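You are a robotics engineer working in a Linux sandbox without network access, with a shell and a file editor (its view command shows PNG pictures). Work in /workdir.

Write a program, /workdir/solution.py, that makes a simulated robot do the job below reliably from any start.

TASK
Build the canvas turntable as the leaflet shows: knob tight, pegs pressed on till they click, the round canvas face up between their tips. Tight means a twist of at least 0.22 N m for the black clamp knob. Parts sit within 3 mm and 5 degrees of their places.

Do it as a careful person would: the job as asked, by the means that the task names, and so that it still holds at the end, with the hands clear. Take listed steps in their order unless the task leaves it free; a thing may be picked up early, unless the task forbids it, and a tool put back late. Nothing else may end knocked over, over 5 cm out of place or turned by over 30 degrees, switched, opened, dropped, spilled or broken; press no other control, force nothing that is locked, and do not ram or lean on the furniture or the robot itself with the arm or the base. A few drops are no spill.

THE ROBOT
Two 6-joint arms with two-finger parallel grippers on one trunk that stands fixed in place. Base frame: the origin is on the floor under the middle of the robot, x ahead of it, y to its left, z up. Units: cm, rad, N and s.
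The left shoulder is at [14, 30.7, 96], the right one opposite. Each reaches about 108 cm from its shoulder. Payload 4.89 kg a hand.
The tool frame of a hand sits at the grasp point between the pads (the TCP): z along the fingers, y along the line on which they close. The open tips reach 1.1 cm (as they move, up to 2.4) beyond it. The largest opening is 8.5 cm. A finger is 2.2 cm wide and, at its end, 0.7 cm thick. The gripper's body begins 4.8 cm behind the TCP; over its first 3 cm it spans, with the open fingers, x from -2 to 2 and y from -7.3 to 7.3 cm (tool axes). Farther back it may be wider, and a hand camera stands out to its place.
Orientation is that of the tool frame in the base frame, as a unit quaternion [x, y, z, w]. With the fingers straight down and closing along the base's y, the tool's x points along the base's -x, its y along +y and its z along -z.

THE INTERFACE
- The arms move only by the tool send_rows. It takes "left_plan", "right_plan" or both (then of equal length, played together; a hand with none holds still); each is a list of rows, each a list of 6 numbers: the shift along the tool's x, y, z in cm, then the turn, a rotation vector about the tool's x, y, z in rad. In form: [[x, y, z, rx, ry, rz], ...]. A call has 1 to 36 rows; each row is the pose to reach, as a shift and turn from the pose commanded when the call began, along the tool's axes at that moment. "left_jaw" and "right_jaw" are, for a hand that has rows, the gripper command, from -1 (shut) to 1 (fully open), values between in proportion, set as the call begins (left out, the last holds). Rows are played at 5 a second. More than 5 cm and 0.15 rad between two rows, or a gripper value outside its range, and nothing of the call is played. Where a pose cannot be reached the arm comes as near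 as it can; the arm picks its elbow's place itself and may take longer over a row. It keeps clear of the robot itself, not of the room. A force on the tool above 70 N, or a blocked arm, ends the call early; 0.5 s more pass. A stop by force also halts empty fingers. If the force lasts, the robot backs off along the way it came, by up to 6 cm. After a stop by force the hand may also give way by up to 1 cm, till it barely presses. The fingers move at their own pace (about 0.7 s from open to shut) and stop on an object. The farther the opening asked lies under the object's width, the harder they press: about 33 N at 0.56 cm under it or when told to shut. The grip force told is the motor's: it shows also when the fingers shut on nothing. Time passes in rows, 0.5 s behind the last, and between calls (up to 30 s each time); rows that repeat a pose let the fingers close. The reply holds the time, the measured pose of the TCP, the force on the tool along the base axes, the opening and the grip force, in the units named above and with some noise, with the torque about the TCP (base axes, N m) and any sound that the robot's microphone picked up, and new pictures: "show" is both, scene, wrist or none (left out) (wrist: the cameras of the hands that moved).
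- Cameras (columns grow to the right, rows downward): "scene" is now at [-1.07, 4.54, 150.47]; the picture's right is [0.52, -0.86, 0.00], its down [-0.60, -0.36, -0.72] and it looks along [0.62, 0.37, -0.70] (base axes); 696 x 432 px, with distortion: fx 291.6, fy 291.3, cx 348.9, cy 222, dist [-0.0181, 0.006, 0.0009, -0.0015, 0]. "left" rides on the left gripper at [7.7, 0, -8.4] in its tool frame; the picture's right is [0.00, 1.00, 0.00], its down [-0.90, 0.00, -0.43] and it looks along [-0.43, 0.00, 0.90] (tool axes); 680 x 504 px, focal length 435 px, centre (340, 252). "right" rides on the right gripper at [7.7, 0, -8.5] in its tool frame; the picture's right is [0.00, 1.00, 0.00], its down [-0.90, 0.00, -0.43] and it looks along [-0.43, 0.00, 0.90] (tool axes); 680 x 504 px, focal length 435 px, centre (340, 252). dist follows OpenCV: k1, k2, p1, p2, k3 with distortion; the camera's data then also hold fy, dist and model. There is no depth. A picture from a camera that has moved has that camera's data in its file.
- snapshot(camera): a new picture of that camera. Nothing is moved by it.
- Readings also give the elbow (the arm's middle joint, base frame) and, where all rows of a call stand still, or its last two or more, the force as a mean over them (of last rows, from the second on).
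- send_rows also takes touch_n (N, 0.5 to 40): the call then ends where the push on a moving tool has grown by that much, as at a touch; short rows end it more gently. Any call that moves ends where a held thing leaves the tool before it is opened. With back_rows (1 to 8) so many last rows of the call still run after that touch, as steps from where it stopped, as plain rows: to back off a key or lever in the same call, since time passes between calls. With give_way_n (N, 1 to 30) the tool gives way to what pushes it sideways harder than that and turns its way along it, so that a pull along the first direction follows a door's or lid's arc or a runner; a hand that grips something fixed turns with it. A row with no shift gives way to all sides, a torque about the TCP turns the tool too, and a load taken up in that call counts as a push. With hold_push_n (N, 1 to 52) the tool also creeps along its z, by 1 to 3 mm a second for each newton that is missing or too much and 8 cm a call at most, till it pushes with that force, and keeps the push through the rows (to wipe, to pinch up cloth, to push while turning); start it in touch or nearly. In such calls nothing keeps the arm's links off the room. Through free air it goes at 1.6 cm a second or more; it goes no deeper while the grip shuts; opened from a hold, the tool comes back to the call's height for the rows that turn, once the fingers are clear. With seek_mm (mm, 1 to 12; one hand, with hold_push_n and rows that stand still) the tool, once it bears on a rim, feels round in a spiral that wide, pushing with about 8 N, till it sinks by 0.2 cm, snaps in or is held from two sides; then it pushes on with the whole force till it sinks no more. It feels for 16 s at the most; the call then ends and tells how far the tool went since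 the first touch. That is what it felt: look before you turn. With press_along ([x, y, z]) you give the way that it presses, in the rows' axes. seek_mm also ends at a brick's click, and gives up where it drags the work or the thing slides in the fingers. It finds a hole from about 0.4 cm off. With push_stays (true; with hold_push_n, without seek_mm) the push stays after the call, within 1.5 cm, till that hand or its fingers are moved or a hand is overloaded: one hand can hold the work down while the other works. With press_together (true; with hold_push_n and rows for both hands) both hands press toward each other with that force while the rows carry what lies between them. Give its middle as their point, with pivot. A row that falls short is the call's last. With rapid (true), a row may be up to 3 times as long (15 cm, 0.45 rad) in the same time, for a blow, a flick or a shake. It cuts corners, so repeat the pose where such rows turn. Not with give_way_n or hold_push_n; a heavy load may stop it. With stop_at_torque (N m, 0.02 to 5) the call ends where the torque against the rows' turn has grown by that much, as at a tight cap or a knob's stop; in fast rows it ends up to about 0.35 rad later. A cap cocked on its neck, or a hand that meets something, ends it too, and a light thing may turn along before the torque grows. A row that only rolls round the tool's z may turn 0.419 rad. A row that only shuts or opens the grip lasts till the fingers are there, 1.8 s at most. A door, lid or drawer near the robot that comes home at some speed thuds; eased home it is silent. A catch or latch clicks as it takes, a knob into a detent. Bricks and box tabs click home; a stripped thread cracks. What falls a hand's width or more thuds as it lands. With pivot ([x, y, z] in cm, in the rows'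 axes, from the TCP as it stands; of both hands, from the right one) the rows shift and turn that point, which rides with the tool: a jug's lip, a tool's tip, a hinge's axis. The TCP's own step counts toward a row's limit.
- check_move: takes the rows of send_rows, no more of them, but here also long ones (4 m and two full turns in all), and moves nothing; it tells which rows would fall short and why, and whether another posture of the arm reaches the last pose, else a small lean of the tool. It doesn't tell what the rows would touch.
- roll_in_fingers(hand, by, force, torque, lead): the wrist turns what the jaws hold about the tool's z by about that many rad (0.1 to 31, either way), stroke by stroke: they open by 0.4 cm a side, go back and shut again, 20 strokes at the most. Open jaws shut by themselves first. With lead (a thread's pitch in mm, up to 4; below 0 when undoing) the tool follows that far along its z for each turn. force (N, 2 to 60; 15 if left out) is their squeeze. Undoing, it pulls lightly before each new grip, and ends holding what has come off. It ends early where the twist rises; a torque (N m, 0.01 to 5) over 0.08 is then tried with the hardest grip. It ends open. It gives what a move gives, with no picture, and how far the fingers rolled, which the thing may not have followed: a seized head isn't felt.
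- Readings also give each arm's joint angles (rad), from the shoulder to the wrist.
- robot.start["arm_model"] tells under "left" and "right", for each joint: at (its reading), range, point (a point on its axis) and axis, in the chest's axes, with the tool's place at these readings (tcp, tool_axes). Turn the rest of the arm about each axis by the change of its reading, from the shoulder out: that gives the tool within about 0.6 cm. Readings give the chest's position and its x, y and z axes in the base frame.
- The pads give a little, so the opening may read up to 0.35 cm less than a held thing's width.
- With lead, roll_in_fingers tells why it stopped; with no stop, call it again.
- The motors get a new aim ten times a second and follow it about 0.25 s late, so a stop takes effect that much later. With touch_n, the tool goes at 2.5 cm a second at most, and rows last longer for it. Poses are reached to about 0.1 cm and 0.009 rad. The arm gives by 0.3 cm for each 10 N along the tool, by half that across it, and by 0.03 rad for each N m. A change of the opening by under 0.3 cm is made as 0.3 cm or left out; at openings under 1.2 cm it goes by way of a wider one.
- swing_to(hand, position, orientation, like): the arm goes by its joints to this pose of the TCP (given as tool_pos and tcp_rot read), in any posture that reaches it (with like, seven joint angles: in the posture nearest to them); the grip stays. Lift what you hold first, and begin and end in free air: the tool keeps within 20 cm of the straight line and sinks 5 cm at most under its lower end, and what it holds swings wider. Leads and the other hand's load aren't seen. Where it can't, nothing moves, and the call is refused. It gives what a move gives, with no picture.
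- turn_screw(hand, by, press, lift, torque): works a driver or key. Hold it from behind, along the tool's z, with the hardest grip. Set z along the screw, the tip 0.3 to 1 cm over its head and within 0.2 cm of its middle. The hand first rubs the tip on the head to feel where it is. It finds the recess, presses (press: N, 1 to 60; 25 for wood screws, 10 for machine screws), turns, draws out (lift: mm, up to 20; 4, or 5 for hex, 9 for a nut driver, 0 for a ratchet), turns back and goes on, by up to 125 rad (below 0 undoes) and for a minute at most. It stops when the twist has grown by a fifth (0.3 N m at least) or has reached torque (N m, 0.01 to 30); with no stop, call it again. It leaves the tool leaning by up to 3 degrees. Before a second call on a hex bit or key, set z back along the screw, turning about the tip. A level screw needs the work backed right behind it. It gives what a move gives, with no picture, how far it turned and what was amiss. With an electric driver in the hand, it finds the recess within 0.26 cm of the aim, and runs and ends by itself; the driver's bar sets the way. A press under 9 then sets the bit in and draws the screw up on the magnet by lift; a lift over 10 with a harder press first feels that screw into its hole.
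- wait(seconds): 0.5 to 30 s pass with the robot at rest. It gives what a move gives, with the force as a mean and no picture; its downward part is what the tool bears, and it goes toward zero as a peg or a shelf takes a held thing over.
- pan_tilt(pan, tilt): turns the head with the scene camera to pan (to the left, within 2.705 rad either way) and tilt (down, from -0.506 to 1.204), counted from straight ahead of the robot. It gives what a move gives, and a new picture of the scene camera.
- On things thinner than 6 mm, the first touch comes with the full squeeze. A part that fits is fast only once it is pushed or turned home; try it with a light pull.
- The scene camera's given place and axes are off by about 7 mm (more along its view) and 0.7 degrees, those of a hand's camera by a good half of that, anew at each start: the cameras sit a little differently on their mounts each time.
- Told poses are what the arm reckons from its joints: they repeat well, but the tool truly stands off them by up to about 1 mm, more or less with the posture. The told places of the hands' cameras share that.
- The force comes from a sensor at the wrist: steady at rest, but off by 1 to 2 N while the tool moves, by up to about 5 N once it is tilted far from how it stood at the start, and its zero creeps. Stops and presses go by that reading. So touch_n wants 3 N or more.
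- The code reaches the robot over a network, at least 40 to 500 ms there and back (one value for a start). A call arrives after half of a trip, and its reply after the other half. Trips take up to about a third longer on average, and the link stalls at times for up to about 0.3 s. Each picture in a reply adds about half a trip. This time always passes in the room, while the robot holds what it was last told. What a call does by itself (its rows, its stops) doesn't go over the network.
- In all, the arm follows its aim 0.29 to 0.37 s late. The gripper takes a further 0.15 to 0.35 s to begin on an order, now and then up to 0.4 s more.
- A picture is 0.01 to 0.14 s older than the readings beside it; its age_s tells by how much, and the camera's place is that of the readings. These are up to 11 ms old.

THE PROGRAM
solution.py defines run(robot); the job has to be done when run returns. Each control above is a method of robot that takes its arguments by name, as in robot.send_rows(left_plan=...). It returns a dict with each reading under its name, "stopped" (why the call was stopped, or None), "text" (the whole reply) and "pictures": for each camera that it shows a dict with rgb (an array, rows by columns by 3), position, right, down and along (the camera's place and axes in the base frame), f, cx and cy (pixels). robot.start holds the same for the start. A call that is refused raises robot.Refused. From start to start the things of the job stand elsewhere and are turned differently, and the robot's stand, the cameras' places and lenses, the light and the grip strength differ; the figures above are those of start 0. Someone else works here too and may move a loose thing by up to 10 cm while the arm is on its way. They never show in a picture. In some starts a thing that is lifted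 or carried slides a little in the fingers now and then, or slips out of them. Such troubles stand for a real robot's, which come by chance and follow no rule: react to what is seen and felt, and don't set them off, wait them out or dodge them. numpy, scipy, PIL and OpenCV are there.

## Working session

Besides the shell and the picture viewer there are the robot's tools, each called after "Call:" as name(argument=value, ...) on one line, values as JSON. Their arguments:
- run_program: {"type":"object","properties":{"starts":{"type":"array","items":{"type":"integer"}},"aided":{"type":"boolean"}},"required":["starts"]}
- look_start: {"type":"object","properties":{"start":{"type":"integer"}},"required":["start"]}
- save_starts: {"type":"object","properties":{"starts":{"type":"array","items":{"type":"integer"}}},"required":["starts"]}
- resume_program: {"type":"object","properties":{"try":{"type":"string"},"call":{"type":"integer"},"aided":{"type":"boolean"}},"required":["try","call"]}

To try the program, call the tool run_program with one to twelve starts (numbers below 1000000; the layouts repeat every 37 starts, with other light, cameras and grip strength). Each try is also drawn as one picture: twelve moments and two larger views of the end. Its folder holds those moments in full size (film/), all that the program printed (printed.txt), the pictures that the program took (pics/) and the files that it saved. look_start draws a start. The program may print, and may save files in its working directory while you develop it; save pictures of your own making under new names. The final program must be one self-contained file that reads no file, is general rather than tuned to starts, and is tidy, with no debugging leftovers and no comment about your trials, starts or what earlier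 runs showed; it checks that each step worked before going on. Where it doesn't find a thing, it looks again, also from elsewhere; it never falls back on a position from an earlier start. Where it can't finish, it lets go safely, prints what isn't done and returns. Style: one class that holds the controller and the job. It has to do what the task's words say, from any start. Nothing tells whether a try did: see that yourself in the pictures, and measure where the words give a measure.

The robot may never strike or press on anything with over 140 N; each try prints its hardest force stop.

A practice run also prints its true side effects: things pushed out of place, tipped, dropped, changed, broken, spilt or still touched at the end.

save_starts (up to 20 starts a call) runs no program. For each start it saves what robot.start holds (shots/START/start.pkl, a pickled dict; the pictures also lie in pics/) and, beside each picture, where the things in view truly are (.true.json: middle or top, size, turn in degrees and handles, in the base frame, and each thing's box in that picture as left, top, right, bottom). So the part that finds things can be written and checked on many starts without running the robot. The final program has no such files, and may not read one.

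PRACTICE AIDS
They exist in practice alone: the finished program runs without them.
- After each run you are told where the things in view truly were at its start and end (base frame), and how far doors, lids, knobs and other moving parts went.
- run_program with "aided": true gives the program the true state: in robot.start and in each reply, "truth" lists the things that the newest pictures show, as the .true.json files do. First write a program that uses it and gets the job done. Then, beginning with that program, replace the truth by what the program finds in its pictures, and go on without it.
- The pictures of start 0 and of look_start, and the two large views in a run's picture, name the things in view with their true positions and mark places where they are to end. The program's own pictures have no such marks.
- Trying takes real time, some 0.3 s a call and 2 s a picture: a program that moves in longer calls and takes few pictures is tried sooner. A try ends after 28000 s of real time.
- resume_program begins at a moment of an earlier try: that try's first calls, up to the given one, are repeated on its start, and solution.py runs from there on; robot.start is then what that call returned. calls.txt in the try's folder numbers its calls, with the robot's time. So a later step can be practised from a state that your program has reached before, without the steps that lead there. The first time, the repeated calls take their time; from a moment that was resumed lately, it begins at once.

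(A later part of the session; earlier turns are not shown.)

Call:
run_program(starts=[69,70,71,73,74,75,76,77,78,79,80,81])

```text
start 69: the program ran to its end; ended at 669 s after 339 calls; force stops 0; side effects: none; picture: runs/027_start69/film.png
truly, at the start (base frame, cm): turntable foot middle [59.6, 54.1, 77.2], turned -36.0 degrees; bronze thrust washer middle [41.5, 81.5, 75.9], turned -45.0 degrees; ball bearing middle [71.4, 32.3, 75.4], turned -45.0 degrees; aluminium platter middle [50.9, 73.5, 78.7], turned -25.0 degrees; purple turntable arm middle [31.1, 70.1, 76.6], turned 45.0 degrees; purple turntable arm middle [34.9, 66.2, 76.6], turned -135.0 degrees; purple turntable arm middle [38.7, 62.4, 76.6], turned -135.0 degrees; purple turntable arm middle [42.5, 58.6, 76.6], turned 45.0 degrees; yellow clamp ring middle [76.9, 26.8, 75.5], turned -45.0 degrees; round blank canvas middle [87.0, 35.2, 79.7], turned -45.0 degrees; black clamp knob middle [83.1, 20.7, 75.8], turned -45.0 degrees; orange canvas peg middle [66.8, 26.4, 77.2], turned -45.0 degrees; orange canvas peg middle [70.6, 22.6, 77.2], turned -45.0 degrees; orange canvas peg middle [74.4, 18.7, 77.2], turned -45.0 degrees; orange canvas peg middle [78.3, 14.9, 77.2], turned -45.0 degrees; arm board middle [42.8, 70.3, 75.4], turned -45.0 degrees
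truly, at the end (base frame, cm): turntable foot middle [59.6, 54.1, 77.2], turned -36.0 degrees; aluminium platter middle [59.5, 54.1, 81.5], turned -33.0 degrees; purple turntable arm middle [54.8, 57.2, 82.1], turned 147.0 degrees; purple turntable arm middle [56.5, 49.4, 82.1], turned -121.0 degrees; round blank canvas middle [59.5, 54.1, 86.6], turned -61.0 degrees; orange canvas peg middle [64.1, 61.0, 84.4], turned 30.0 degrees; orange canvas peg middle [52.6, 58.6, 84.4], turned -57.0 degrees; orange canvas peg middle [55.2, 47.2, 84.4], turned 19.0 degrees; orange canvas peg middle [66.4, 49.6, 84.4], turned -67.0 degrees; turntable leaflet middle [79.6, 79.4, 87.3], turned -50.0 degrees; arm board middle [42.8, 70.3, 75.4], turned -45.0 degrees
truly, parts that move: violet bottle lid turns from 0 (shut) to 150 (open) degrees: 0 at the start, 0 to 0 on the way, 0 at the end
The turntable is built.

start 70: the program ran to its end; ended at 823 s after 370 calls; force stops 0; side effects: none; picture: runs/027_start70/film.png
truly, at the start (base frame, cm): turntable foot middle [66.0, 55.2, 77.2], turned -66.0 degrees; bronze thrust washer middle [42.1, 81.1, 75.9], turned -42.0 degrees; ball bearing middle [71.6, 32.2, 75.4], turned -47.0 degrees; aluminium platter middle [51.9, 73.7, 78.7], turned -22.0 degrees; purple turntable arm middle [32.3, 69.1, 76.6], turned 48.0 degrees; purple turntable arm middle [36.3, 65.5, 76.6], turned -132.0 degrees; purple turntable arm middle [40.4, 61.9, 76.6], turned -132.0 degrees; purple turntable arm middle [44.4, 58.3, 76.6], turned 48.0 degrees; yellow clamp ring middle [76.9, 26.5, 75.5], turned -47.0 degrees; round blank canvas middle [87.2, 34.6, 79.7], turned -47.0 degrees; black clamp knob middle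 [82.9, 20.2, 75.8], turned -47.0 degrees; orange canvas peg middle [66.7, 26.4, 77.2], turned -47.0 degrees; orange canvas peg middle [70.4, 22.5, 77.2], turned -47.0 degrees; orange canvas peg middle [74.1, 18.6, 77.2], turned -47.0 degrees; orange canvas peg middle [77.8, 14.6, 77.2], turned -47.0 degrees; arm board middle [44.0, 70.0, 75.4], turned -42.0 degrees
truly, at the end (base frame, cm): turntable foot middle [66.0, 55.2, 77.2], turned -66.0 degrees; aluminium platter middle [66.0, 55.2, 81.4], turned -35.0 degrees; purple turntable arm middle [61.3, 58.4, 82.1], turned 145.0 degrees; purple turntable arm middle [62.7, 50.5, 82.1], turned -123.0 degrees; round blank canvas middle [65.8, 55.1, 86.6], turned -61.0 degrees; orange canvas peg middle [70.6, 61.9, 84.4], turned 26.0 degrees; orange canvas peg middle [59.2, 59.9, 84.4], turned -61.0 degrees; orange canvas peg middle [61.3, 48.3, 84.4], turned 16.0 degrees; orange canvas peg middle [72.7, 50.5, 84.4], turned -70.0 degrees; turntable leaflet middle [88.9, 69.6, 87.3], turned -43.0 degrees; arm board middle [44.0, 70.0, 75.4], turned -42.0 degrees; canvas board middle [81.7, 29.5, 76.4], turned -47.0 degrees
truly, parts that move: berry bottle lid turns from 0 (shut) to 150 (open) degrees: 0 at the start, 0 to 0 on the way, 0 at the end; violet bottle lid turns from 0 (shut) to 150 (open) degrees: 0 at the start, 0 to 0 on the way, 0 at the end
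The turntable is built.

start 71: the program ran to its end; ended at 653 s after 323 calls; force stops 0; side effects: none; picture: runs/027_start71/film.png
truly, at the start (base frame, cm): turntable foot middle [63.8, 51.0, 77.2], turned -45.0 degrees; ball bearing middle [71.5, 32.2, 75.4], turned -42.0 degrees; aluminium platter middle [51.6, 74.1, 78.7], turned -19.0 degrees; purple turntable arm middle [32.2, 68.6, 76.6], turned 51.0 degrees; purple turntable arm middle [36.4, 65.2, 76.6], turned -129.0 degrees; purple turntable arm middle [40.6, 61.8, 76.6], turned -129.0 degrees; purple turntable arm middle [44.8, 58.4, 76.6], turned 51.0 degrees; yellow clamp ring middle [77.3, 26.9, 75.5], turned -42.0 degrees; round blank canvas middle [86.9, 35.8, 79.7], turned -42.0 degrees; black clamp knob middle [83.8, 21.1, 75.8], turned -42.0 degrees; orange canvas peg middle [67.2, 26.0, 77.2], turned -42.0 degrees; orange canvas peg middle [71.2, 22.4, 77.2], turned -42.0 degrees; orange canvas peg middle [75.2, 18.8, 77.2], turned -42.0 degrees; orange canvas peg middle [79.2, 15.1, 77.2], turned -42.0 degrees; arm board middle [43.9, 70.1, 75.4], turned -39.0 degrees
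truly, at the end (base frame, cm): turntable foot middle [63.8, 51.0, 77.2], turned -45.0 degrees; aluminium platter middle [63.7, 51.0, 81.4], turned -32.0 degrees; purple turntable arm middle [32.4, 68.8, 76.6], turned 51.0 degrees; purple turntable arm middle [60.7, 46.1, 82.1], turned -121.0 degrees; purple turntable arm middle [66.7, 55.8, 82.1], turned 58.0 degrees; yellow clamp ring middle [77.3, 26.9, 75.5], turned -42.0 degrees; round blank canvas middle [86.9, 35.8, 79.7], turned -42.0 degrees; black clamp knob middle [83.8, 21.1, 75.8], turned -42.0 degrees; orange canvas peg middle [67.2, 26.0, 77.2], turned -42.0 degrees; orange canvas peg middle [71.2, 22.4, 77.2], turned -42.0 degrees; orange canvas peg middle [75.2, 18.8, 77.2], turned -42.0 degrees; orange canvas peg middle [79.2, 15.1, 77.2], turned -42.0 degrees; turntable leaflet middle [84.0, 74.8, 87.3], turned -48.0 degrees; canvas board middle [81.9, 30.2, 76.4], turned -42.0 degrees; arm board middle [44.1, 70.4, 75.4], turned -39.0 degrees
The washer slipped from the fingers.
The washer slipped from the fingers.
The washer slipped from the fingers.
The washer slipped from the fingers.
The bearing slipped from the fingers.
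The platter slipped from the fingers.
The arm slipped from the fingers.
Stopped: the arm won't go into its place. Not done: arm, arm, ring, knob, peg, peg, peg, peg, canvas.

start 73: the program ran to its end; ended at 654 s after 333 calls; force stops 0; side effects: none; picture: runs/027_start73/film.png
truly, at the start (base frame, cm): turntable foot middle [64.1, 52.2, 77.2], turned -47.0 degrees; ball bearing middle [71.8, 32.8, 75.4], turned -40.0 degrees; aluminium platter middle [50.9, 73.5, 78.7], turned -25.0 degrees; purple turntable arm middle [31.0, 70.1, 76.6], turned 45.0 degrees; purple turntable arm middle [34.9, 66.3, 76.6], turned -135.0 degrees; purple turntable arm middle [38.7, 62.4, 76.6], turned -135.0 degrees; purple turntable arm middle [42.5, 58.6, 76.6], turned 45.0 degrees; yellow clamp ring middle [77.7, 27.8, 75.5], turned -40.0 degrees; round blank canvas middle [87.0, 36.9, 79.7], turned -40.0 degrees; black clamp knob middle [84.3, 22.1, 75.8], turned -40.0 degrees; orange canvas peg middle [67.6, 26.5, 77.2], turned -40.0 degrees; orange canvas peg middle [71.7, 23.0, 77.2], turned -40.0 degrees; orange canvas peg middle [75.8, 19.5, 77.2], turned -40.0 degrees; orange canvas peg middle [79.9, 16.0, 77.2], turned -40.0 degrees; arm board middle [42.8, 70.4, 75.4], turned -45.0 degrees; teal bottle lid middle [83.4, -21.6, 77.8], turned to 0.0 degrees (shut 0.0, open 150.0)
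truly, at the end (base frame, cm): turntable foot middle [64.1, 52.2, 77.2], turned -47.0 degrees; aluminium platter middle [64.1, 52.2, 81.4], turned -37.0 degrees; purple turntable arm middle [59.5, 55.6, 82.1], turned 144.0 degrees; purple turntable arm middle [60.7, 47.7, 82.1], turned -124.0 degrees; round blank canvas middle [64.1, 52.1, 86.6], turned -64.0 degrees; orange canvas peg middle [69.0, 58.9, 84.4], turned 15.0 degrees; orange canvas peg middle [57.5, 57.1, 84.4], turned -76.0 degrees; orange canvas peg middle [59.3, 45.5, 84.4], turned 21.0 degrees; orange canvas peg middle [70.8, 47.4, 84.4], turned -68.0 degrees; turntable leaflet middle [93.3, 63.2, 87.3], turned -48.0 degrees; canvas board middle [82.2, 31.2, 76.4], turned -40.0 degrees; arm board middle [42.8, 70.4, 75.4], turned -45.0 degrees
truly, parts that move: teal bottle lid turns from 0 (shut) to 150 (open) degrees: 0 at the start, 0 to 0 on the way, 0 at the end; berry bottle lid turns from 0 (shut) to 150 (open) degrees: 0 at the start, 0 to 0 on the way, 0 at the end
The turntable is built.

start 74: the program ran to its end; ended at 659 s after 331 calls; force stops 0; side effects: none; picture: runs/027_start74/film.png
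truly, at the start (base frame, cm): turntable foot middle [68.9, 50.5, 77.2], turned -70.0 degrees; bronze thrust washer middle [40.9, 81.1, 75.9], turned -36.0 degrees; ball bearing middle [72.8, 32.5, 75.4], turned -45.0 degrees; aluminium platter middle [51.4, 74.6, 78.7], turned -16.0 degrees; purple turntable arm middle [32.2, 68.3, 76.6], turned 54.0 degrees; purple turntable arm middle [36.6, 65.0, 76.6], turned -126.0 degrees; purple turntable arm middle [40.9, 61.8, 76.6], turned -126.0 degrees; purple turntable arm middle [45.3, 58.6, 76.6], turned 54.0 degrees; yellow clamp ring middle [78.4, 27.0, 75.5], turned -45.0 degrees; round blank canvas middle [88.4, 35.3, 79.7], turned -45.0 degrees; black clamp knob middle [84.5, 20.8, 75.8], turned -45.0 degrees; orange canvas peg middle [68.2, 26.6, 77.2], turned -45.0 degrees; orange canvas peg middle [72.0, 22.8, 77.2], turned -45.0 degrees; orange canvas peg middle [75.8, 18.9, 77.2], turned -45.0 degrees; orange canvas peg middle [79.6, 15.1, 77.2], turned -45.0 degrees; arm board middle [43.8, 70.3, 75.4], turned -36.0 degrees
truly, at the end (base frame, cm): turntable foot middle [68.9, 50.5, 77.2], turned -70.0 degrees; aluminium platter middle [68.8, 50.5, 81.4], turned -38.0 degrees; purple turntable arm middle [64.4, 54.0, 82.1], turned 142.0 degrees; purple turntable arm middle [65.4, 46.0, 82.1], turned -126.0 degrees; round blank canvas middle [68.8, 50.4, 86.6], turned -65.0 degrees; orange canvas peg middle [73.9, 57.0, 84.4], turned 33.0 degrees; orange canvas peg middle [62.3, 55.6, 84.4], turned -63.0 degrees; orange canvas peg middle [63.9, 43.9, 84.4], turned 14.0 degrees; orange canvas peg middle [75.3, 45.4, 84.4], turned -73.0 degrees; turntable leaflet middle [88.4, 71.7, 87.3], turned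 -54.0 degrees; canvas board middle [83.1, 30.0, 76.4], turned -45.0 degrees
truly, parts that move: violet bottle lid turns from 0 (shut) to 150 (open) degrees: 0 at the start, 0 to 0 on the way, 0 at the end
The turntable is built.

start 75: the program ran to its end; ended at 757 s after 349 calls; force stops 0; side effects: none; picture: runs/027_start75/film.png
truly, at the start (base frame, cm): turntable foot middle [65.2, 53.3, 77.2], turned -49.0 degrees; bronze thrust washer middle [42.5, 80.2, 75.9], turned -39.0 degrees; ball bearing middle [71.3, 32.7, 75.4], turned -45.0 degrees; aluminium platter middle [52.7, 73.2, 78.7], turned -19.0 degrees; purple turntable arm middle [33.3, 67.7, 76.6], turned 51.0 degrees; purple turntable arm middle [37.4, 64.3, 76.6], turned -129.0 degrees; purple turntable arm middle [41.6, 60.9, 76.6], turned -129.0 degrees; purple turntable arm middle [45.8, 57.5, 76.6], turned 51.0 degrees; yellow clamp ring middle [76.8, 27.2, 75.5], turned -45.0 degrees; round blank canvas middle [86.8, 35.6, 79.7], turned -45.0 degrees; black clamp knob middle [83.0, 21.0, 75.8], turned -45.0 degrees; orange canvas peg middle [66.6, 26.7, 77.2], turned -45.0 degrees; orange canvas peg middle [70.5, 22.9, 77.2], turned -45.0 degrees; orange canvas peg middle [74.3, 19.1, 77.2], turned -45.0 degrees; orange canvas peg middle [78.1, 15.3, 77.2], turned -45.0 degrees; arm board middle [44.9, 69.2, 75.4], turned -39.0 degrees
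truly, at the end (base frame, cm): turntable foot middle [65.2, 53.3, 77.2], turned -49.0 degrees; aluminium platter middle [65.2, 53.4, 81.4], turned -34.0 degrees; purple turntable arm middle [69.8, 50.2, 82.1], turned -35.0 degrees; purple turntable arm middle [60.5, 56.5, 82.1], turned 146.0 degrees; purple turntable arm middle [62.0, 48.7, 82.1], turned -122.0 degrees; round blank canvas middle [65.2, 53.3, 86.6], turned -61.0 degrees; orange canvas peg middle [69.8, 60.1, 84.4], turned -34.0 degrees; orange canvas peg middle [58.4, 58.0, 84.4], turned -51.0 degrees; orange canvas peg middle [60.6, 46.5, 84.4], turned 18.0 degrees; orange canvas peg middle [72.0, 48.7, 84.4], turned -69.0 degrees; turntable leaflet middle [91.1, 67.5, 87.3], turned -52.0 degrees; canvas board middle [81.5, 30.2, 76.4], turned -45.0 degrees; arm board middle [44.9, 69.2, 75.4], turned -39.0 degrees
truly, parts that move: violet bottle lid turns from 0 (shut) to 150 (open) degrees: 0 at the start, 0 to 0 on the way, 0 at the end; gold bottle lid turns from 0 (shut) to 150 (open) degrees: 0 at the start, 0 to 0 on the way, 0 at the end; teal bottle lid turns from 0 (shut) to 150 (open) degrees: 0 at the start, 0 to 0 on the way, 0 at the end
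The peg slipped from the fingers.
The turntable is built.

start 76: the program ran to its end; ended at 616 s after 332 calls; force stops 0; side effects: none; picture: runs/027_start76/film.png
truly, at the start (base frame, cm): turntable foot middle [59.4, 48.0, 77.2], turned -76.0 degrees; bronze thrust washer middle [40.8, 81.0, 75.9], turned -40.0 degrees; ball bearing middle [72.8, 32.5, 75.4], turned -45.0 degrees; aluminium platter middle [50.8, 73.8, 78.7], turned -20.0 degrees; purple turntable arm middle [31.3, 68.8, 76.6], turned 50.0 degrees; purple turntable arm middle [35.4, 65.3, 76.6], turned -130.0 degrees; purple turntable arm middle [39.5, 61.8, 76.6], turned -130.0 degrees; purple turntable arm middle [43.6, 58.2, 76.6], turned 50.0 degrees; yellow clamp ring middle [78.3, 27.0, 75.5], turned -45.0 degrees; round blank canvas middle [88.4, 35.4, 79.7], turned -45.0 degrees; black clamp knob middle [84.5, 20.9, 75.8], turned -45.0 degrees; orange canvas peg middle [68.2, 26.6, 77.2], turned -45.0 degrees; orange canvas peg middle [72.0, 22.8, 77.2], turned -45.0 degrees; orange canvas peg middle [75.8, 19.0, 77.2], turned -45.0 degrees; orange canvas peg middle [79.6, 15.1, 77.2], turned -45.0 degrees; arm board middle [43.0, 70.0, 75.4], turned -40.0 degrees
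truly, at the end (base frame, cm): turntable foot middle [59.4, 48.0, 77.2], turned -76.0 degrees; aluminium platter middle [59.4, 48.0, 81.4], turned -33.0 degrees; purple turntable arm middle [54.7, 51.1, 82.1], turned 146.0 degrees; purple turntable arm middle [56.3, 43.3, 82.1], turned -121.0 degrees; round blank canvas middle [59.4, 48.0, 86.6], turned -59.0 degrees; orange canvas peg middle [64.0, 54.9, 84.4], turned 29.0 degrees; orange canvas peg middle [52.5, 52.6, 84.4], turned -58.0 degrees; orange canvas peg middle [55.0, 41.0, 84.4], turned 19.0 degrees; orange canvas peg middle [66.3, 43.5, 84.4], turned -70.0 degrees; turntable leaflet middle [87.3, 72.4, 87.3], turned -53.0 degrees; canvas board middle [83.1, 30.1, 76.4], turned -45.0 degrees; arm board middle [43.0, 70.0, 75.4], turned -40.0 degrees
truly, parts that move: berry bottle lid turns from 0 (shut) to 150 (open) degrees: 0 at the start, 0 to 0 on the way, 0 at the end; violet bottle lid turns from 0 (shut) to 150 (open) degrees: 0 at the start, 0 to 0 on the way, 0 at the end
The turntable is built.

start 77: the program ran to its end; ended at 869 s after 445 calls; force stops 0; side effects: none; picture: runs/027_start77/film.png
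truly, at the start (base frame, cm): turntable foot middle [64.7, 47.1, 77.2], turned -64.0 degrees; bronze thrust washer middle [41.2, 81.4, 75.9], turned -40.0 degrees; ball bearing middle [72.3, 33.6, 75.4], turned -49.0 degrees; aluminium platter middle [51.2, 74.3, 78.7], turned -20.0 degrees; purple turntable arm middle [31.8, 69.1, 76.6], turned 50.0 degrees; purple turntable arm middle [35.9, 65.6, 76.6], turned -130.0 degrees; purple turntable arm middle [40.0, 62.2, 76.6], turned -130.0 degrees; purple turntable arm middle [44.2, 58.7, 76.6], turned 50.0 degrees; yellow clamp ring middle [77.4, 27.7, 75.5], turned -49.0 degrees; round blank canvas middle [88.0, 35.4, 79.7], turned -49.0 degrees; black clamp knob middle [83.2, 21.2, 75.8], turned -49.0 degrees; orange canvas peg middle [67.2, 27.9, 77.2], turned -49.0 degrees; orange canvas peg middle [70.8, 23.9, 77.2], turned -49.0 degrees; orange canvas peg middle [74.4, 19.8, 77.2], turned -49.0 degrees; orange canvas peg middle [77.9, 15.8, 77.2], turned -49.0 degrees; arm board middle [43.4, 70.4, 75.4], turned -40.0 degrees
truly, at the end (base frame, cm): turntable foot middle [64.7, 47.1, 77.2], turned -64.0 degrees; aluminium platter middle [64.6, 47.1, 81.4], turned -42.0 degrees; purple turntable arm middle [68.8, 43.2, 82.1], turned -43.0 degrees; purple turntable arm middle [60.5, 50.9, 82.1], turned 138.0 degrees; purple turntable arm middle [60.8, 42.9, 82.1], turned -130.0 degrees; round blank canvas middle [64.5, 47.0, 86.6], turned -68.0 degrees; orange canvas peg middle [70.2, 53.1, 84.4], turned 15.0 degrees; orange canvas peg middle [70.7, 41.5, 84.4], turned -58.0 degrees; orange canvas peg middle [58.5, 52.6, 84.4], turned -69.0 degrees; orange canvas peg middle [59.1, 40.9, 84.3], turned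 4.0 degrees; canvas board middle [82.3, 30.5, 76.4], turned -49.0 degrees; turntable leaflet middle [89.2, 70.5, 87.3], turned -37.0 degrees
truly, parts that move: berry bottle lid turns from 0 (shut) to 150 (open) degrees: 0 at the start, 0 to 0 on the way, 0 at the end; violet bottle lid turns from 0 (shut) to 150 (open) degrees: 0 at the start, 0 to 0 on the way, 0 at the end; teal card tray front wall turns from 90 (shut) to 0 (open) degrees: 0 at the start, 0 to 0 on the way, 0 at the end
The turntable is built.

start 78: the program ran to its end; ended at 694 s after 328 calls; force stops 0; side effects: none; picture: runs/027_start78/film.png
truly, at the start (base frame, cm): turntable foot middle [59.8, 50.9, 77.2], turned -49.0 degrees; bronze thrust washer middle [42.6, 80.4, 75.9], turned -42.0 degrees; ball bearing middle [71.6, 32.9, 75.4], turned -41.0 degrees; aluminium platter middle [52.4, 73.0, 78.7], turned -22.0 degrees; purple turntable arm middle [32.8, 68.4, 76.6], turned 48.0 degrees; purple turntable arm middle [36.8, 64.8, 76.6], turned -132.0 degrees; purple turntable arm middle [40.8, 61.2, 76.6], turned -132.0 degrees; purple turntable arm middle [44.8, 57.6, 76.6], turned 48.0 degrees; yellow clamp ring middle [77.5, 27.8, 75.5], turned -41.0 degrees; round blank canvas middle [86.9, 36.8, 79.7], turned -41.0 degrees; black clamp knob middle [84.1, 22.1, 75.8], turned -41.0 degrees; orange canvas peg middle [67.4, 26.6, 77.2], turned -41.0 degrees; orange canvas peg middle [71.5, 23.1, 77.2], turned -41.0 degrees; orange canvas peg middle [75.6, 19.5, 77.2], turned -41.0 degrees; orange canvas peg middle [79.6, 16.0, 77.2], turned -41.0 degrees; arm board middle [44.5, 69.3, 75.4], turned -42.0 degrees
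truly, at the end (base frame, cm): turntable foot middle [59.8, 50.9, 77.2], turned -49.0 degrees; aluminium platter middle [59.8, 50.9, 81.4], turned -32.0 degrees; purple turntable arm middle [55.0, 53.9, 82.1], turned 148.0 degrees; purple turntable arm middle [56.8, 46.1, 82.1], turned -120.0 degrees; round blank canvas middle [59.8, 50.9, 86.6], turned -59.0 degrees; orange canvas peg middle [64.2, 57.9, 84.4], turned 19.0 degrees; orange canvas peg middle [52.8, 55.3, 84.4], turned -69.0 degrees; orange canvas peg middle [55.5, 43.8, 84.4], turned 24.0 degrees; orange canvas peg middle [66.8, 46.5, 84.4], turned -71.0 degrees; turntable leaflet middle [84.2, 76.0, 87.3], turned -34.0 degrees; arm board middle [44.5, 69.3, 75.4], turned -42.0 degrees; canvas board middle [82.0, 31.1, 76.4], turned -41.0 degrees
The turntable is built.

start 79: the program ran to its end; ended at 704 s after 326 calls; force stops 0; side effects: none; picture: runs/027_start79/film.png
truly, at the start (base frame, cm): turntable foot middle [62.0, 51.9, 77.2], turned -50.0 degrees; bronze thrust washer middle [41.5, 81.5, 75.9], turned -45.0 degrees; ball bearing middle [72.1, 32.3, 75.4], turned -45.0 degrees; aluminium platter middle [50.9, 73.5, 78.7], turned -25.0 degrees; purple turntable arm middle [31.1, 70.1, 76.6], turned 45.0 degrees; purple turntable arm middle [34.9, 66.2, 76.6], turned -135.0 degrees; purple turntable arm middle [38.7, 62.4, 76.6], turned -135.0 degrees; purple turntable arm middle [42.5, 58.6, 76.6], turned 45.0 degrees; yellow clamp ring middle [77.6, 26.7, 75.5], turned -45.0 degrees; round blank canvas middle [87.7, 35.0, 79.7], turned -45.0 degrees; black clamp knob middle [83.7, 20.5, 75.8], turned -45.0 degrees; orange canvas peg middle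 [67.4, 26.4, 77.2], turned -45.0 degrees; orange canvas peg middle [71.2, 22.5, 77.2], turned -45.0 degrees; orange canvas peg middle [75.0, 18.7, 77.2], turned -45.0 degrees; orange canvas peg middle [78.7, 14.8, 77.2], turned -45.0 degrees; arm board middle [42.8, 70.3, 75.4], turned -45.0 degrees
truly, at the end (base frame, cm): turntable foot middle [61.9, 51.9, 77.2], turned -50.0 degrees; aluminium platter middle [61.9, 51.9, 81.4], turned -32.0 degrees; purple turntable arm middle [57.2, 55.0, 82.1], turned 148.0 degrees; purple turntable arm middle [58.9, 47.1, 82.1], turned -120.0 degrees; round blank canvas middle [61.9, 51.9, 86.6], turned -59.0 degrees; orange canvas peg middle [66.4, 59.0, 84.4], turned 30.0 degrees; orange canvas peg middle [55.0, 56.4, 84.4], turned -57.0 degrees; orange canvas peg middle [57.6, 44.9, 84.4], turned 19.0 degrees; orange canvas peg middle [68.9, 47.5, 84.4], turned -69.0 degrees; turntable leaflet middle [86.9, 72.8, 87.3], turned -50.0 degrees; arm board middle [42.8, 70.3, 75.4], turned -45.0 degrees; canvas board middle [82.3, 29.7, 76.4], turned -45.0 degrees
truly, parts that move: teal bottle lid turns from 0 (shut) to 150 (open) degrees: 0 at the start, 0 to 0 on the way, 0 at the end
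The turntable is built.

start 80: the program ran to its end; ended at 785 s after 331 calls; force stops 0; side effects: none; picture: runs/027_start80/film.png
truly, at the start (base frame, cm): turntable foot middle [61.7, 54.9, 77.2], turned -71.0 degrees; bronze thrust washer middle [41.5, 81.5, 75.9], turned -45.0 degrees; ball bearing middle [71.6, 32.4, 75.4], turned -41.0 degrees; aluminium platter middle [50.9, 73.5, 78.7], turned -25.0 degrees; purple turntable arm middle [31.1, 70.1, 76.6], turned 45.0 degrees; purple turntable arm middle [34.9, 66.2, 76.6], turned -135.0 degrees; purple turntable arm middle [38.7, 62.4, 76.6], turned -135.0 degrees; purple turntable arm middle [42.5, 58.6, 76.6], turned 45.0 degrees; yellow clamp ring middle [77.5, 27.2, 75.5], turned -41.0 degrees; round blank canvas middle [87.0, 36.2, 79.7], turned -41.0 degrees; black clamp knob middle [84.0, 21.5, 75.8], turned -41.0 degrees; orange canvas peg middle [67.4, 26.1, 77.2], turned -41.0 degrees; orange canvas peg middle [71.4, 22.6, 77.2], turned -41.0 degrees; orange canvas peg middle [75.5, 19.0, 77.2], turned -41.0 degrees; orange canvas peg middle [79.5, 15.5, 77.2], turned -41.0 degrees; arm board middle [42.8, 70.3, 75.4], turned -45.0 degrees
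truly, at the end (base frame, cm): turntable foot middle [61.7, 54.9, 77.2], turned -71.0 degrees; aluminium platter middle [61.7, 54.9, 81.4], turned -31.0 degrees; purple turntable arm middle [56.8, 57.8, 82.1], turned 149.0 degrees; purple turntable arm middle [58.9, 50.0, 82.1], turned -118.0 degrees; round blank canvas middle [61.8, 54.9, 86.6], turned -58.0 degrees; orange canvas peg middle [65.9, 62.0, 84.4], turned 20.0 degrees; orange canvas peg middle [54.6, 59.1, 84.4], turned -66.0 degrees; orange canvas peg middle [57.6, 47.8, 84.4], turned 25.0 degrees; orange canvas peg middle [68.8, 50.7, 84.4], turned -62.0 degrees; turntable leaflet middle [86.7, 73.1, 87.3], turned -44.0 degrees; arm board middle [42.8, 70.3, 75.4], turned -45.0 degrees
truly, parts that move: violet bottle lid turns from 0 (shut) to 150 (open) degrees: 0 at the start, 0 to 0 on the way, 0 at the end
The turntable is built.

start 81: the program ran to its end; ended at 726 s after 328 calls; force stops 0; side effects: none; picture: runs/027_start81/film.png
truly, at the start (base frame, cm): turntable foot middle [64.4, 55.0, 77.2], turned -53.0 degrees; bronze thrust washer middle [42.2, 81.4, 75.9], turned -40.0 degrees; ball bearing middle [72.0, 33.2, 75.4], turned -43.0 degrees; aluminium platter middle [52.2, 74.2, 78.7], turned -20.0 degrees; purple turntable arm middle [32.7, 69.1, 76.6], turned 50.0 degrees; purple turntable arm middle [36.8, 65.6, 76.6], turned -130.0 degrees; purple turntable arm middle [40.9, 62.1, 76.6], turned -130.0 degrees; purple turntable arm middle [45.0, 58.6, 76.6], turned 50.0 degrees; yellow clamp ring middle [77.7, 27.9, 75.5], turned -43.0 degrees; round blank canvas middle [87.4, 36.6, 79.7], turned -43.0 degrees; black clamp knob middle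 [84.1, 22.0, 75.8], turned -43.0 degrees; orange canvas peg middle [67.6, 27.1, 77.2], turned -43.0 degrees; orange canvas peg middle [71.5, 23.4, 77.2], turned -43.0 degrees; orange canvas peg middle [75.5, 19.7, 77.2], turned -43.0 degrees; orange canvas peg middle [79.5, 16.1, 77.2], turned -43.0 degrees; arm board middle [44.3, 70.3, 75.4], turned -40.0 degrees
truly, at the end (base frame, cm): turntable foot middle [64.4, 55.0, 77.2], turned -53.0 degrees; aluminium platter middle [64.4, 55.0, 81.4], turned -33.0 degrees; purple turntable arm middle [59.6, 58.2, 82.1], turned 146.0 degrees; purple turntable arm middle [61.3, 50.3, 82.1], turned -121.0 degrees; round blank canvas middle [64.5, 54.9, 86.6], turned -60.0 degrees; orange canvas peg middle [68.9, 61.9, 84.4], turned 31.0 degrees; orange canvas peg middle [57.5, 59.6, 84.4], turned -72.0 degrees; orange canvas peg middle [60.0, 48.1, 84.4], turned 21.0 degrees; orange canvas peg middle [71.3, 50.5, 84.4], turned -68.0 degrees; turntable leaflet middle [82.8, 75.9, 87.3], turned -49.0 degrees; arm board middle [44.3, 70.3, 75.4], turned -40.0 degrees; canvas board middle [82.3, 31.1, 76.4], turned -43.0 degrees
truly, parts that move: berry bottle lid turns from 0 (shut) to 150 (open) degrees: 0 at the start, 0 to 0 on the way, 0 at the end
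The turntable is built.
```

View /workdir/runs/027_start71/film.png

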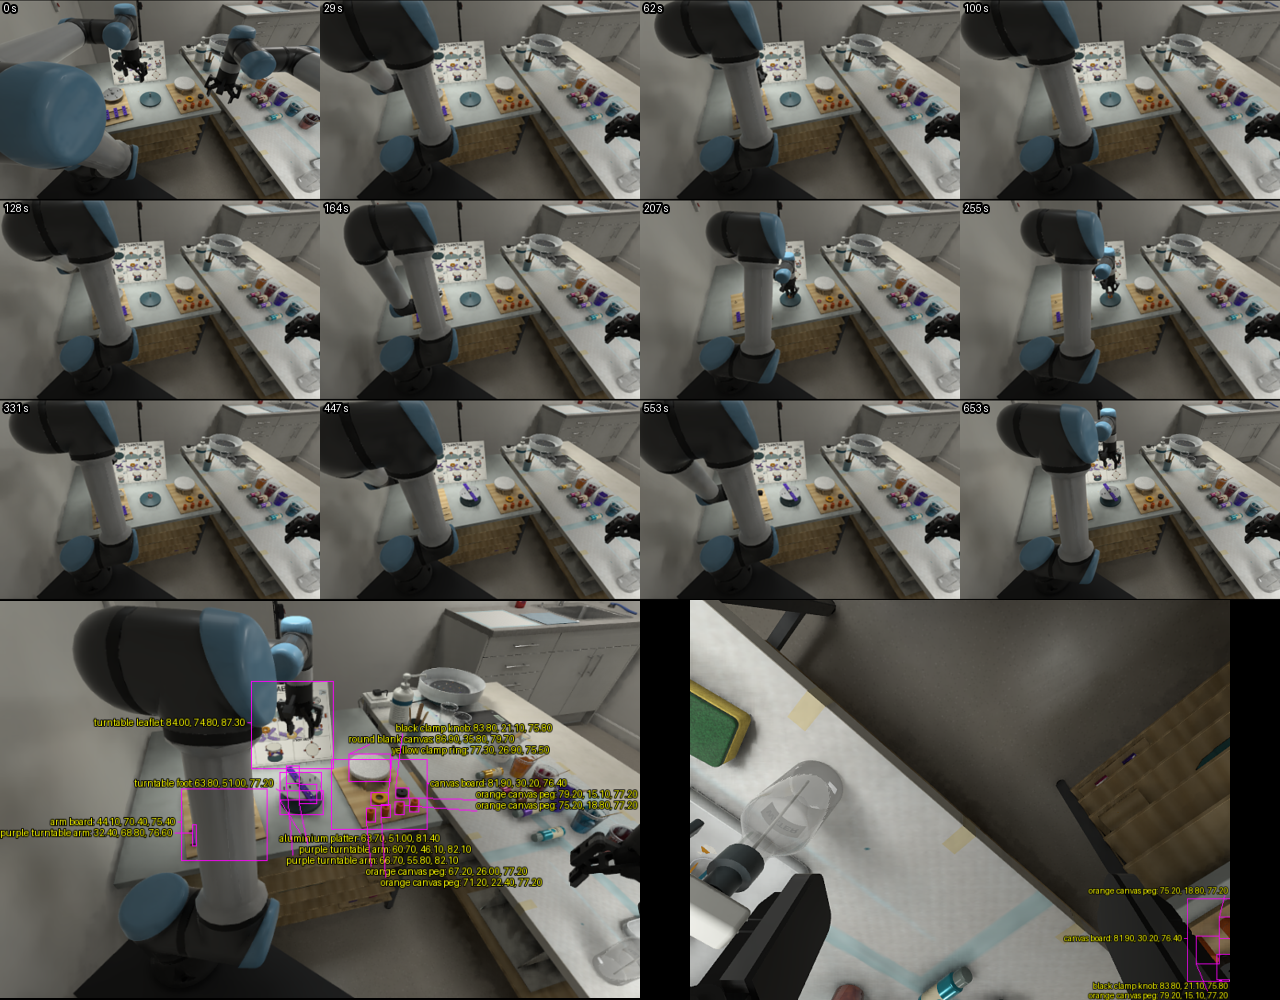

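```bash
cd /workdir && cp -r src bak/src27 && cp solution.py bak/solution27.py && ls runs/027_start71 && ls runs/027_start71/pics | wc -l && sed -n 150,330p runs/027_start71/calls.txt | cut -c1-220
```

```text
calls.txt
film
film.png
pics
printed.txt
solution.py
240
150 302.4 s send_rows
151 302.4 s snapshot
152 312.2 s send_rows
153 312.3 s snapshot
154 320.4 s send_rows
155 320.5 s snapshot
156 331.1 s send_rows
157 331.2 s snapshot
158 347.9 s send_rows
159 348.0 s snapshot
160 355.6 s send_rows
161 355.7 s snapshot
162 358.4 s send_rows
163 359.8 s send_rows
164 361.8 s send_rows
165 361.8 s snapshot
166 366.0 s send_rows
167 366.1 s snapshot
168 371.0 s send_rows
169 371.1 s snapshot
170 376.0 s send_rows
171 377.5 s send_rows
172 379.5 s send_rows
173 379.6 s snapshot
174 382.3 s send_rows
175 382.4 s snapshot
176 385.3 s send_rows
177 385.4 s snapshot
178 388.3 s send_rows
179 389.9 s send_rows
180 391.8 s send_rows
181 391.9 s snapshot
182 395.0 s send_rows
183 395.1 s snapshot
184 400.1 s send_rows
185 400.2 s snapshot
186 403.2 s send_rows
187 404.9 s send_rows
188 406.3 s send_rows
189 407.6 s send_rows
190 409.0 s send_rows
191 410.3 s send_rows
192 413.1 s send_rows
193 413.2 s snapshot
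194 416.1 s send_rows
195 416.2 s snapshot
196 419.0 s send_rows
197 419.1 s snapshot
198 421.7 s send_rows
199 423.1 s send_rows
200 425.1 s send_rows
201 425.1 s snapshot
202 428.4 s send_rows
203 428.5 s snapshot
204 434.1 s send_rows
205 434.2 s snapshot
206 438.5 s send_rows
207 440.3 s send_rows
208 443.0 s send_rows
209 443.1 s snapshot
210 446.5 s send_rows
211 446.6 s snapshot
212 449.3 s send_rows
213 449.4 s snapshot
214 452.1 s send_rows
215 453.5 s send_rows
216 455.5 s send_rows
217 455.6 s snapshot
218 457.4 s send_rows
219 460.0 s send_rows
220 460.1 s snapshot
221 463.0 s send_rows
222 463.1 s snapshot
223 467.8 s send_rows
224 467.9 s snapshot
225 470.4 s send_rows
226 470.5 s snapshot
227 472.9 s send_rows
228 474.2 s send_rows
229 475.6 s send_rows
230 478.9 s send_rows
231 479.0 s snapshot
232 484.2 s send_rows
233 484.3 s snapshot
234 487.0 s send_rows
235 487.1 s snapshot
236 489.4 s send_rows
237 490.8 s send_rows
238 492.2 s send_rows
239 497.5 s send_rows
240 497.7 s snapshot
241 500.8 s send_rows
242 500.9 s snapshot
243 503.4 s send_rows
244 503.5 s snapshot
245 505.8 s send_rows
246 507.2 s send_rows
247 508.5 s send_rows
248 511.9 s send_rows
249 512.0 s snapshot
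250 517.2 s send_rows
251 517.2 s snapshot
252 519.9 s send_rows
253 520.0 s snapshot
254 522.3 s send_rows
255 523.7 s send_rows
256 525.0 s send_rows
257 530.4 s send_rows
258 530.5 s snapshot
259 533.6 s send_rows
260 533.7 s snapshot
261 536.2 s send_rows
262 536.3 s snapshot
263 538.7 s send_rows
264 540.0 s send_rows
265 541.4 s send_rows
266 544.8 s send_rows
267 544.8 s snapshot
268 550.0 s send_rows
269 550.1 s snapshot
270 552.8 s send_rows
271 552.9 s snapshot
272 555.4 s send_rows
273 556.7 s send_rows
274 558.1 s send_rows
275 563.4 s send_rows
276 563.5 s snapshot
277 566.7 s send_rows
278 566.8 s snapshot
279 569.3 s send_rows
280 569.4 s snapshot
281 571.8 s send_rows
282 573.1 s send_rows
283 574.5 s send_rows
284 577.9 s send_rows
285 578.0 s snapshot
286 583.1 s send_rows
287 583.2 s snapshot
288 585.9 s send_rows
289 586.0 s snapshot
290 588.5 s send_rows
291 589.8 s send_rows
292 591.2 s send_rows
293 596.5 s send_rows
294 596.6 s snapshot
295 599.8 s send_rows
296 599.9 s snapshot
297 603.2 s send_rows
298 603.3 s snapshot
299 605.6 s send_rows
300 606.9 s send_rows
301 608.3 s send_rows
302 612.2 s send_rows
303 612.3 s snapshot
304 615.5 s send_rows
305 615.6 s snapshot
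306 619.3 s send_rows
307 619.4 s snapshot
308 621.6 s send_rows
309 623.0 s send_rows
310 624.4 s send_rows
311 628.9 s send_rows
312 629.0 s snapshot
313 634.2 s send_rows
314 634.2 s snapshot
315 637.8 s send_rows
316 637.9 s snapshot
317 640.2 s send_rows
318 641.6 s send_rows
319 642.9 s send_rows
320 649.1 s send_rows
321 649.2 s snapshot
322 651.1 s send_rows
323 652.7 s send_rows
```

```bash
cd /workdir && ls runs/027_start71/pics | head -8; ls runs/027_start71/pics | grep png | tr '\n' ' '; cat dev/lg.py
```

```text
000_left.json
000_left.png
000_right.json
000_right.png
000_scene.json
000_scene.png
004_left.json
004_left.png
000_left.png 000_right.png 000_scene.png 004_left.png 006_left.png 009_left.png 011_left.png 014_left.png 016_left.png 019_left.png 021_left.png 024_left.png 028_left.png 030_left.png 035_left.png 039_left.png 042_left.png 044_left.png 047_left.png 049_left.png 056_left.png 058_left.png 061_left.png 064_left.png 070_left.png 073_left.png 075_left.png 078_left.png 080_left.png 086_left.png 089_left.png 091_left.png 094_left.png 096_left.png 102_left.png 105_left.png 107_left.png 109_left.png 112_left.png 114_left.png 116_left.png 121_left.png 123_left.png 125_left.png 130_left.png 132_left.png 134_left.png 140_left.png 142_left.png 145_left.png 147_left.png 151_left.png 154_left.png 156_left.png 165_left.png 167_left.png 170_left.png 175_left.png 177_left.png 180_left.png 182_left.png 185_left.png 187_left.png 190_left.png 192_left.png 195_left.png 199_left.png 201_left.png 203_left.png 208_left.png 210_left.png 212_left.png 216_left.png 218_left.png 221_left.png 229_left.png 231_left.png 233_left.png 238_left.png 240_left.png 242_left.png 246_left.png 249_left.png 251_left.png 255_left.png 258_left.png 260_left.png 262_left.png 265_left.png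 270_left.png 272_left.png 274_left.png 280_left.png 282_left.png 284_left.png 289_left.png 291_left.png 293_left.png 299_left.png 301_left.png 303_left.png 308_left.png 310_left.png 313_left.png 318_left.png 320_left.png 322_left.png 327_left.png 330_left.png 332_left.png 337_left.png 339_left.png 341_left.png 346_left.png 349_left.png 351_left.png 356_left.png 358_left.png 360_left.png 366_left.png import pickle, sys, numpy as np, cv2
sys.path.insert(0,'/workdir')
def logs(run):
    out={}
    with open(f'/workdir/runs/{run}/log.pk','rb') as f:
        while True:
            try: e=pickle.load(f)
            except EOFError: break
            out[e['n']]=e
    return out
def rgb(e): return cv2.imdecode(e['pic']['png'],1)
def crop(e,point,half,scale):
    p=e['pic']; R=np.c_[p['right'],p['down'],p['along']]; cam=np.eye(4); cam[:3,:3]=R; cam[:3,3]=p['position']-convert(e['state'])['offset']; cam=cam@e['state']['mount']
    l=(np.array(point)-cam[:3,3])@cam[:3,:3]; u=l[:2]/l[2]*p['f']+(p['cx'],p['cy'])
    M=np.array([[scale,0,half*scale-u[0]*scale],[0,scale,half*scale-u[1]*scale]])
    return cv2.warpAffine(rgb(e),M,(2*half*scale,2*half*scale),flags=cv2.INTER_CUBIC)
def save(ims,name='/workdir/v.png',cols=3):
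    h=max(i.shape[0] for i in ims); w=max(i.shape[1] for i in ims); rows=(len(ims)+cols-1)//cols
    o=np.zeros((rows*h,min(cols,len(ims))*w,3),np.uint8)
    for k,i in enumerate(ims): o[k//cols*h:k//cols*h+i.shape[0],k%cols*w:k%cols*w+i.shape[1]]=i
    cv2.imwrite(name,o[...,::-1])
import importlib.util
def module():
    src=open('/workdir/src/a_vision.py').read()+open('/workdir/src/b_job.py').read()
    import types; m=types.ModuleType('sol'); exec(compile(src,'sol','exec'),m.__dict__); return m
S=module()
np.set_printoptions(precision=2,suppress=True,linewidth=200)
def V(e):
    p=dict(e['pic']); p['rgb']=rgb(e); st=e['state']
    convert(st)
    return S.view_of(p,st['offset'],st['mount'],e['opening'])
def convert(st):
    if 'offset' not in st:
        st['offset']=(st['bracket'][:3,3]-S.CAMERA_PLACE)*(-1,1,-1)
        st['mount']=S.pose_of(S.CAMERA_AXES.T@(0,0,-st['offset'][2]))@st['mount']
    if st.get('held') is not None and not hasattr(st['held'],'hold'): st['held'].hold=S.PARTS[st['held'].name].hold
    return st
def overlay(e,v,items,point,half,scale):
    im=crop(e,point,half,scale); u=S.project(v,np.array(point,float))
    for shape,pose in items:
        px,nm,_=S.edge_samples(v,shape,pose)
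        for p in (px-u+half)*scale: cv2.circle(im,(int(round(p[0])),int(round(p[1]))),1,(0,255,0),-1)
    return im
def bright(im,g=0.6): return (255*(im/255.)**g).astype(np.uint8)
```

```bash
cd /workdir && cat > dev/sheet.py <<'E'
import sys, cv2, numpy as np
run=sys.argv[1]; ns=sys.argv[2:]
ims=[]
for n in ns:
    im=cv2.imread(f'/workdir/runs/{run}/pics/{int(n):03d}_left.png'); im=(255*(im/255.)**0.75).astype(np.uint8)
    im=cv2.resize(im,None,fx=0.62,fy=0.62,interpolation=cv2.INTER_AREA); cv2.putText(im,n,(5,20),0,0.7,(0,255,0),2); ims.append(im)
h,w=ims[0].shape[:2]; c=4; r=(len(ims)+c-1)//c; o=np.zeros((r*h,c*w,3),np.uint8)
for k,i in enumerate(ims): o[k//c*h:(k//c+1)*h,k%c*w:(k%c+1)*w]=i
cv2.imwrite('/workdir/v.png',o)
E
python3 dev/sheet.py 027_start71 238 240 242 246 249 251 255 258 260 262 265 270 272 274 280 282; cat runs/027_start71/pics/246_left.json; sed -n 1,150p runs/027_start71/calls.txt | awk '{print $1,$4}' | tr '\n' ' ' | cut -c1-600
```

```text
{"position": [57.57, 47.58, 103.06], "right": [-0.2278, 0.9737, 0.0027], "down": [0.8786, 0.2044, 0.4315], "along": [0.4196, 0.1005, -0.9021], "f": 435.4, "cx": 340.0, "cy": 252.0, "age_s": 0.031}1 send_rows 2 send_rows 3 snapshot 4 send_rows 5 snapshot 6 send_rows 7 snapshot 8 send_rows 9 snapshot 10 send_rows 11 snapshot 12 send_rows 13 snapshot 14 send_rows 15 snapshot 16 send_rows 17 snapshot 18 send_rows 19 snapshot 20 send_rows 21 send_rows 22 snapshot 23 send_rows 24 snapshot 25 send_rows 26 send_rows 27 send_rows 28 snapshot 29 send_rows 30 send_rows 31 snapshot 32 send_rows 33 snapshot 34 send_rows 35 snapshot 36 send_rows 37 snapshot 38 send_rows 39 snapshot 40 send_rows 41 send_rows 42 send_rows 43 send_rows 44 snapshot 45 send_rows 46 snapshot 47 send_rows 48 snapshot 49 se
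```

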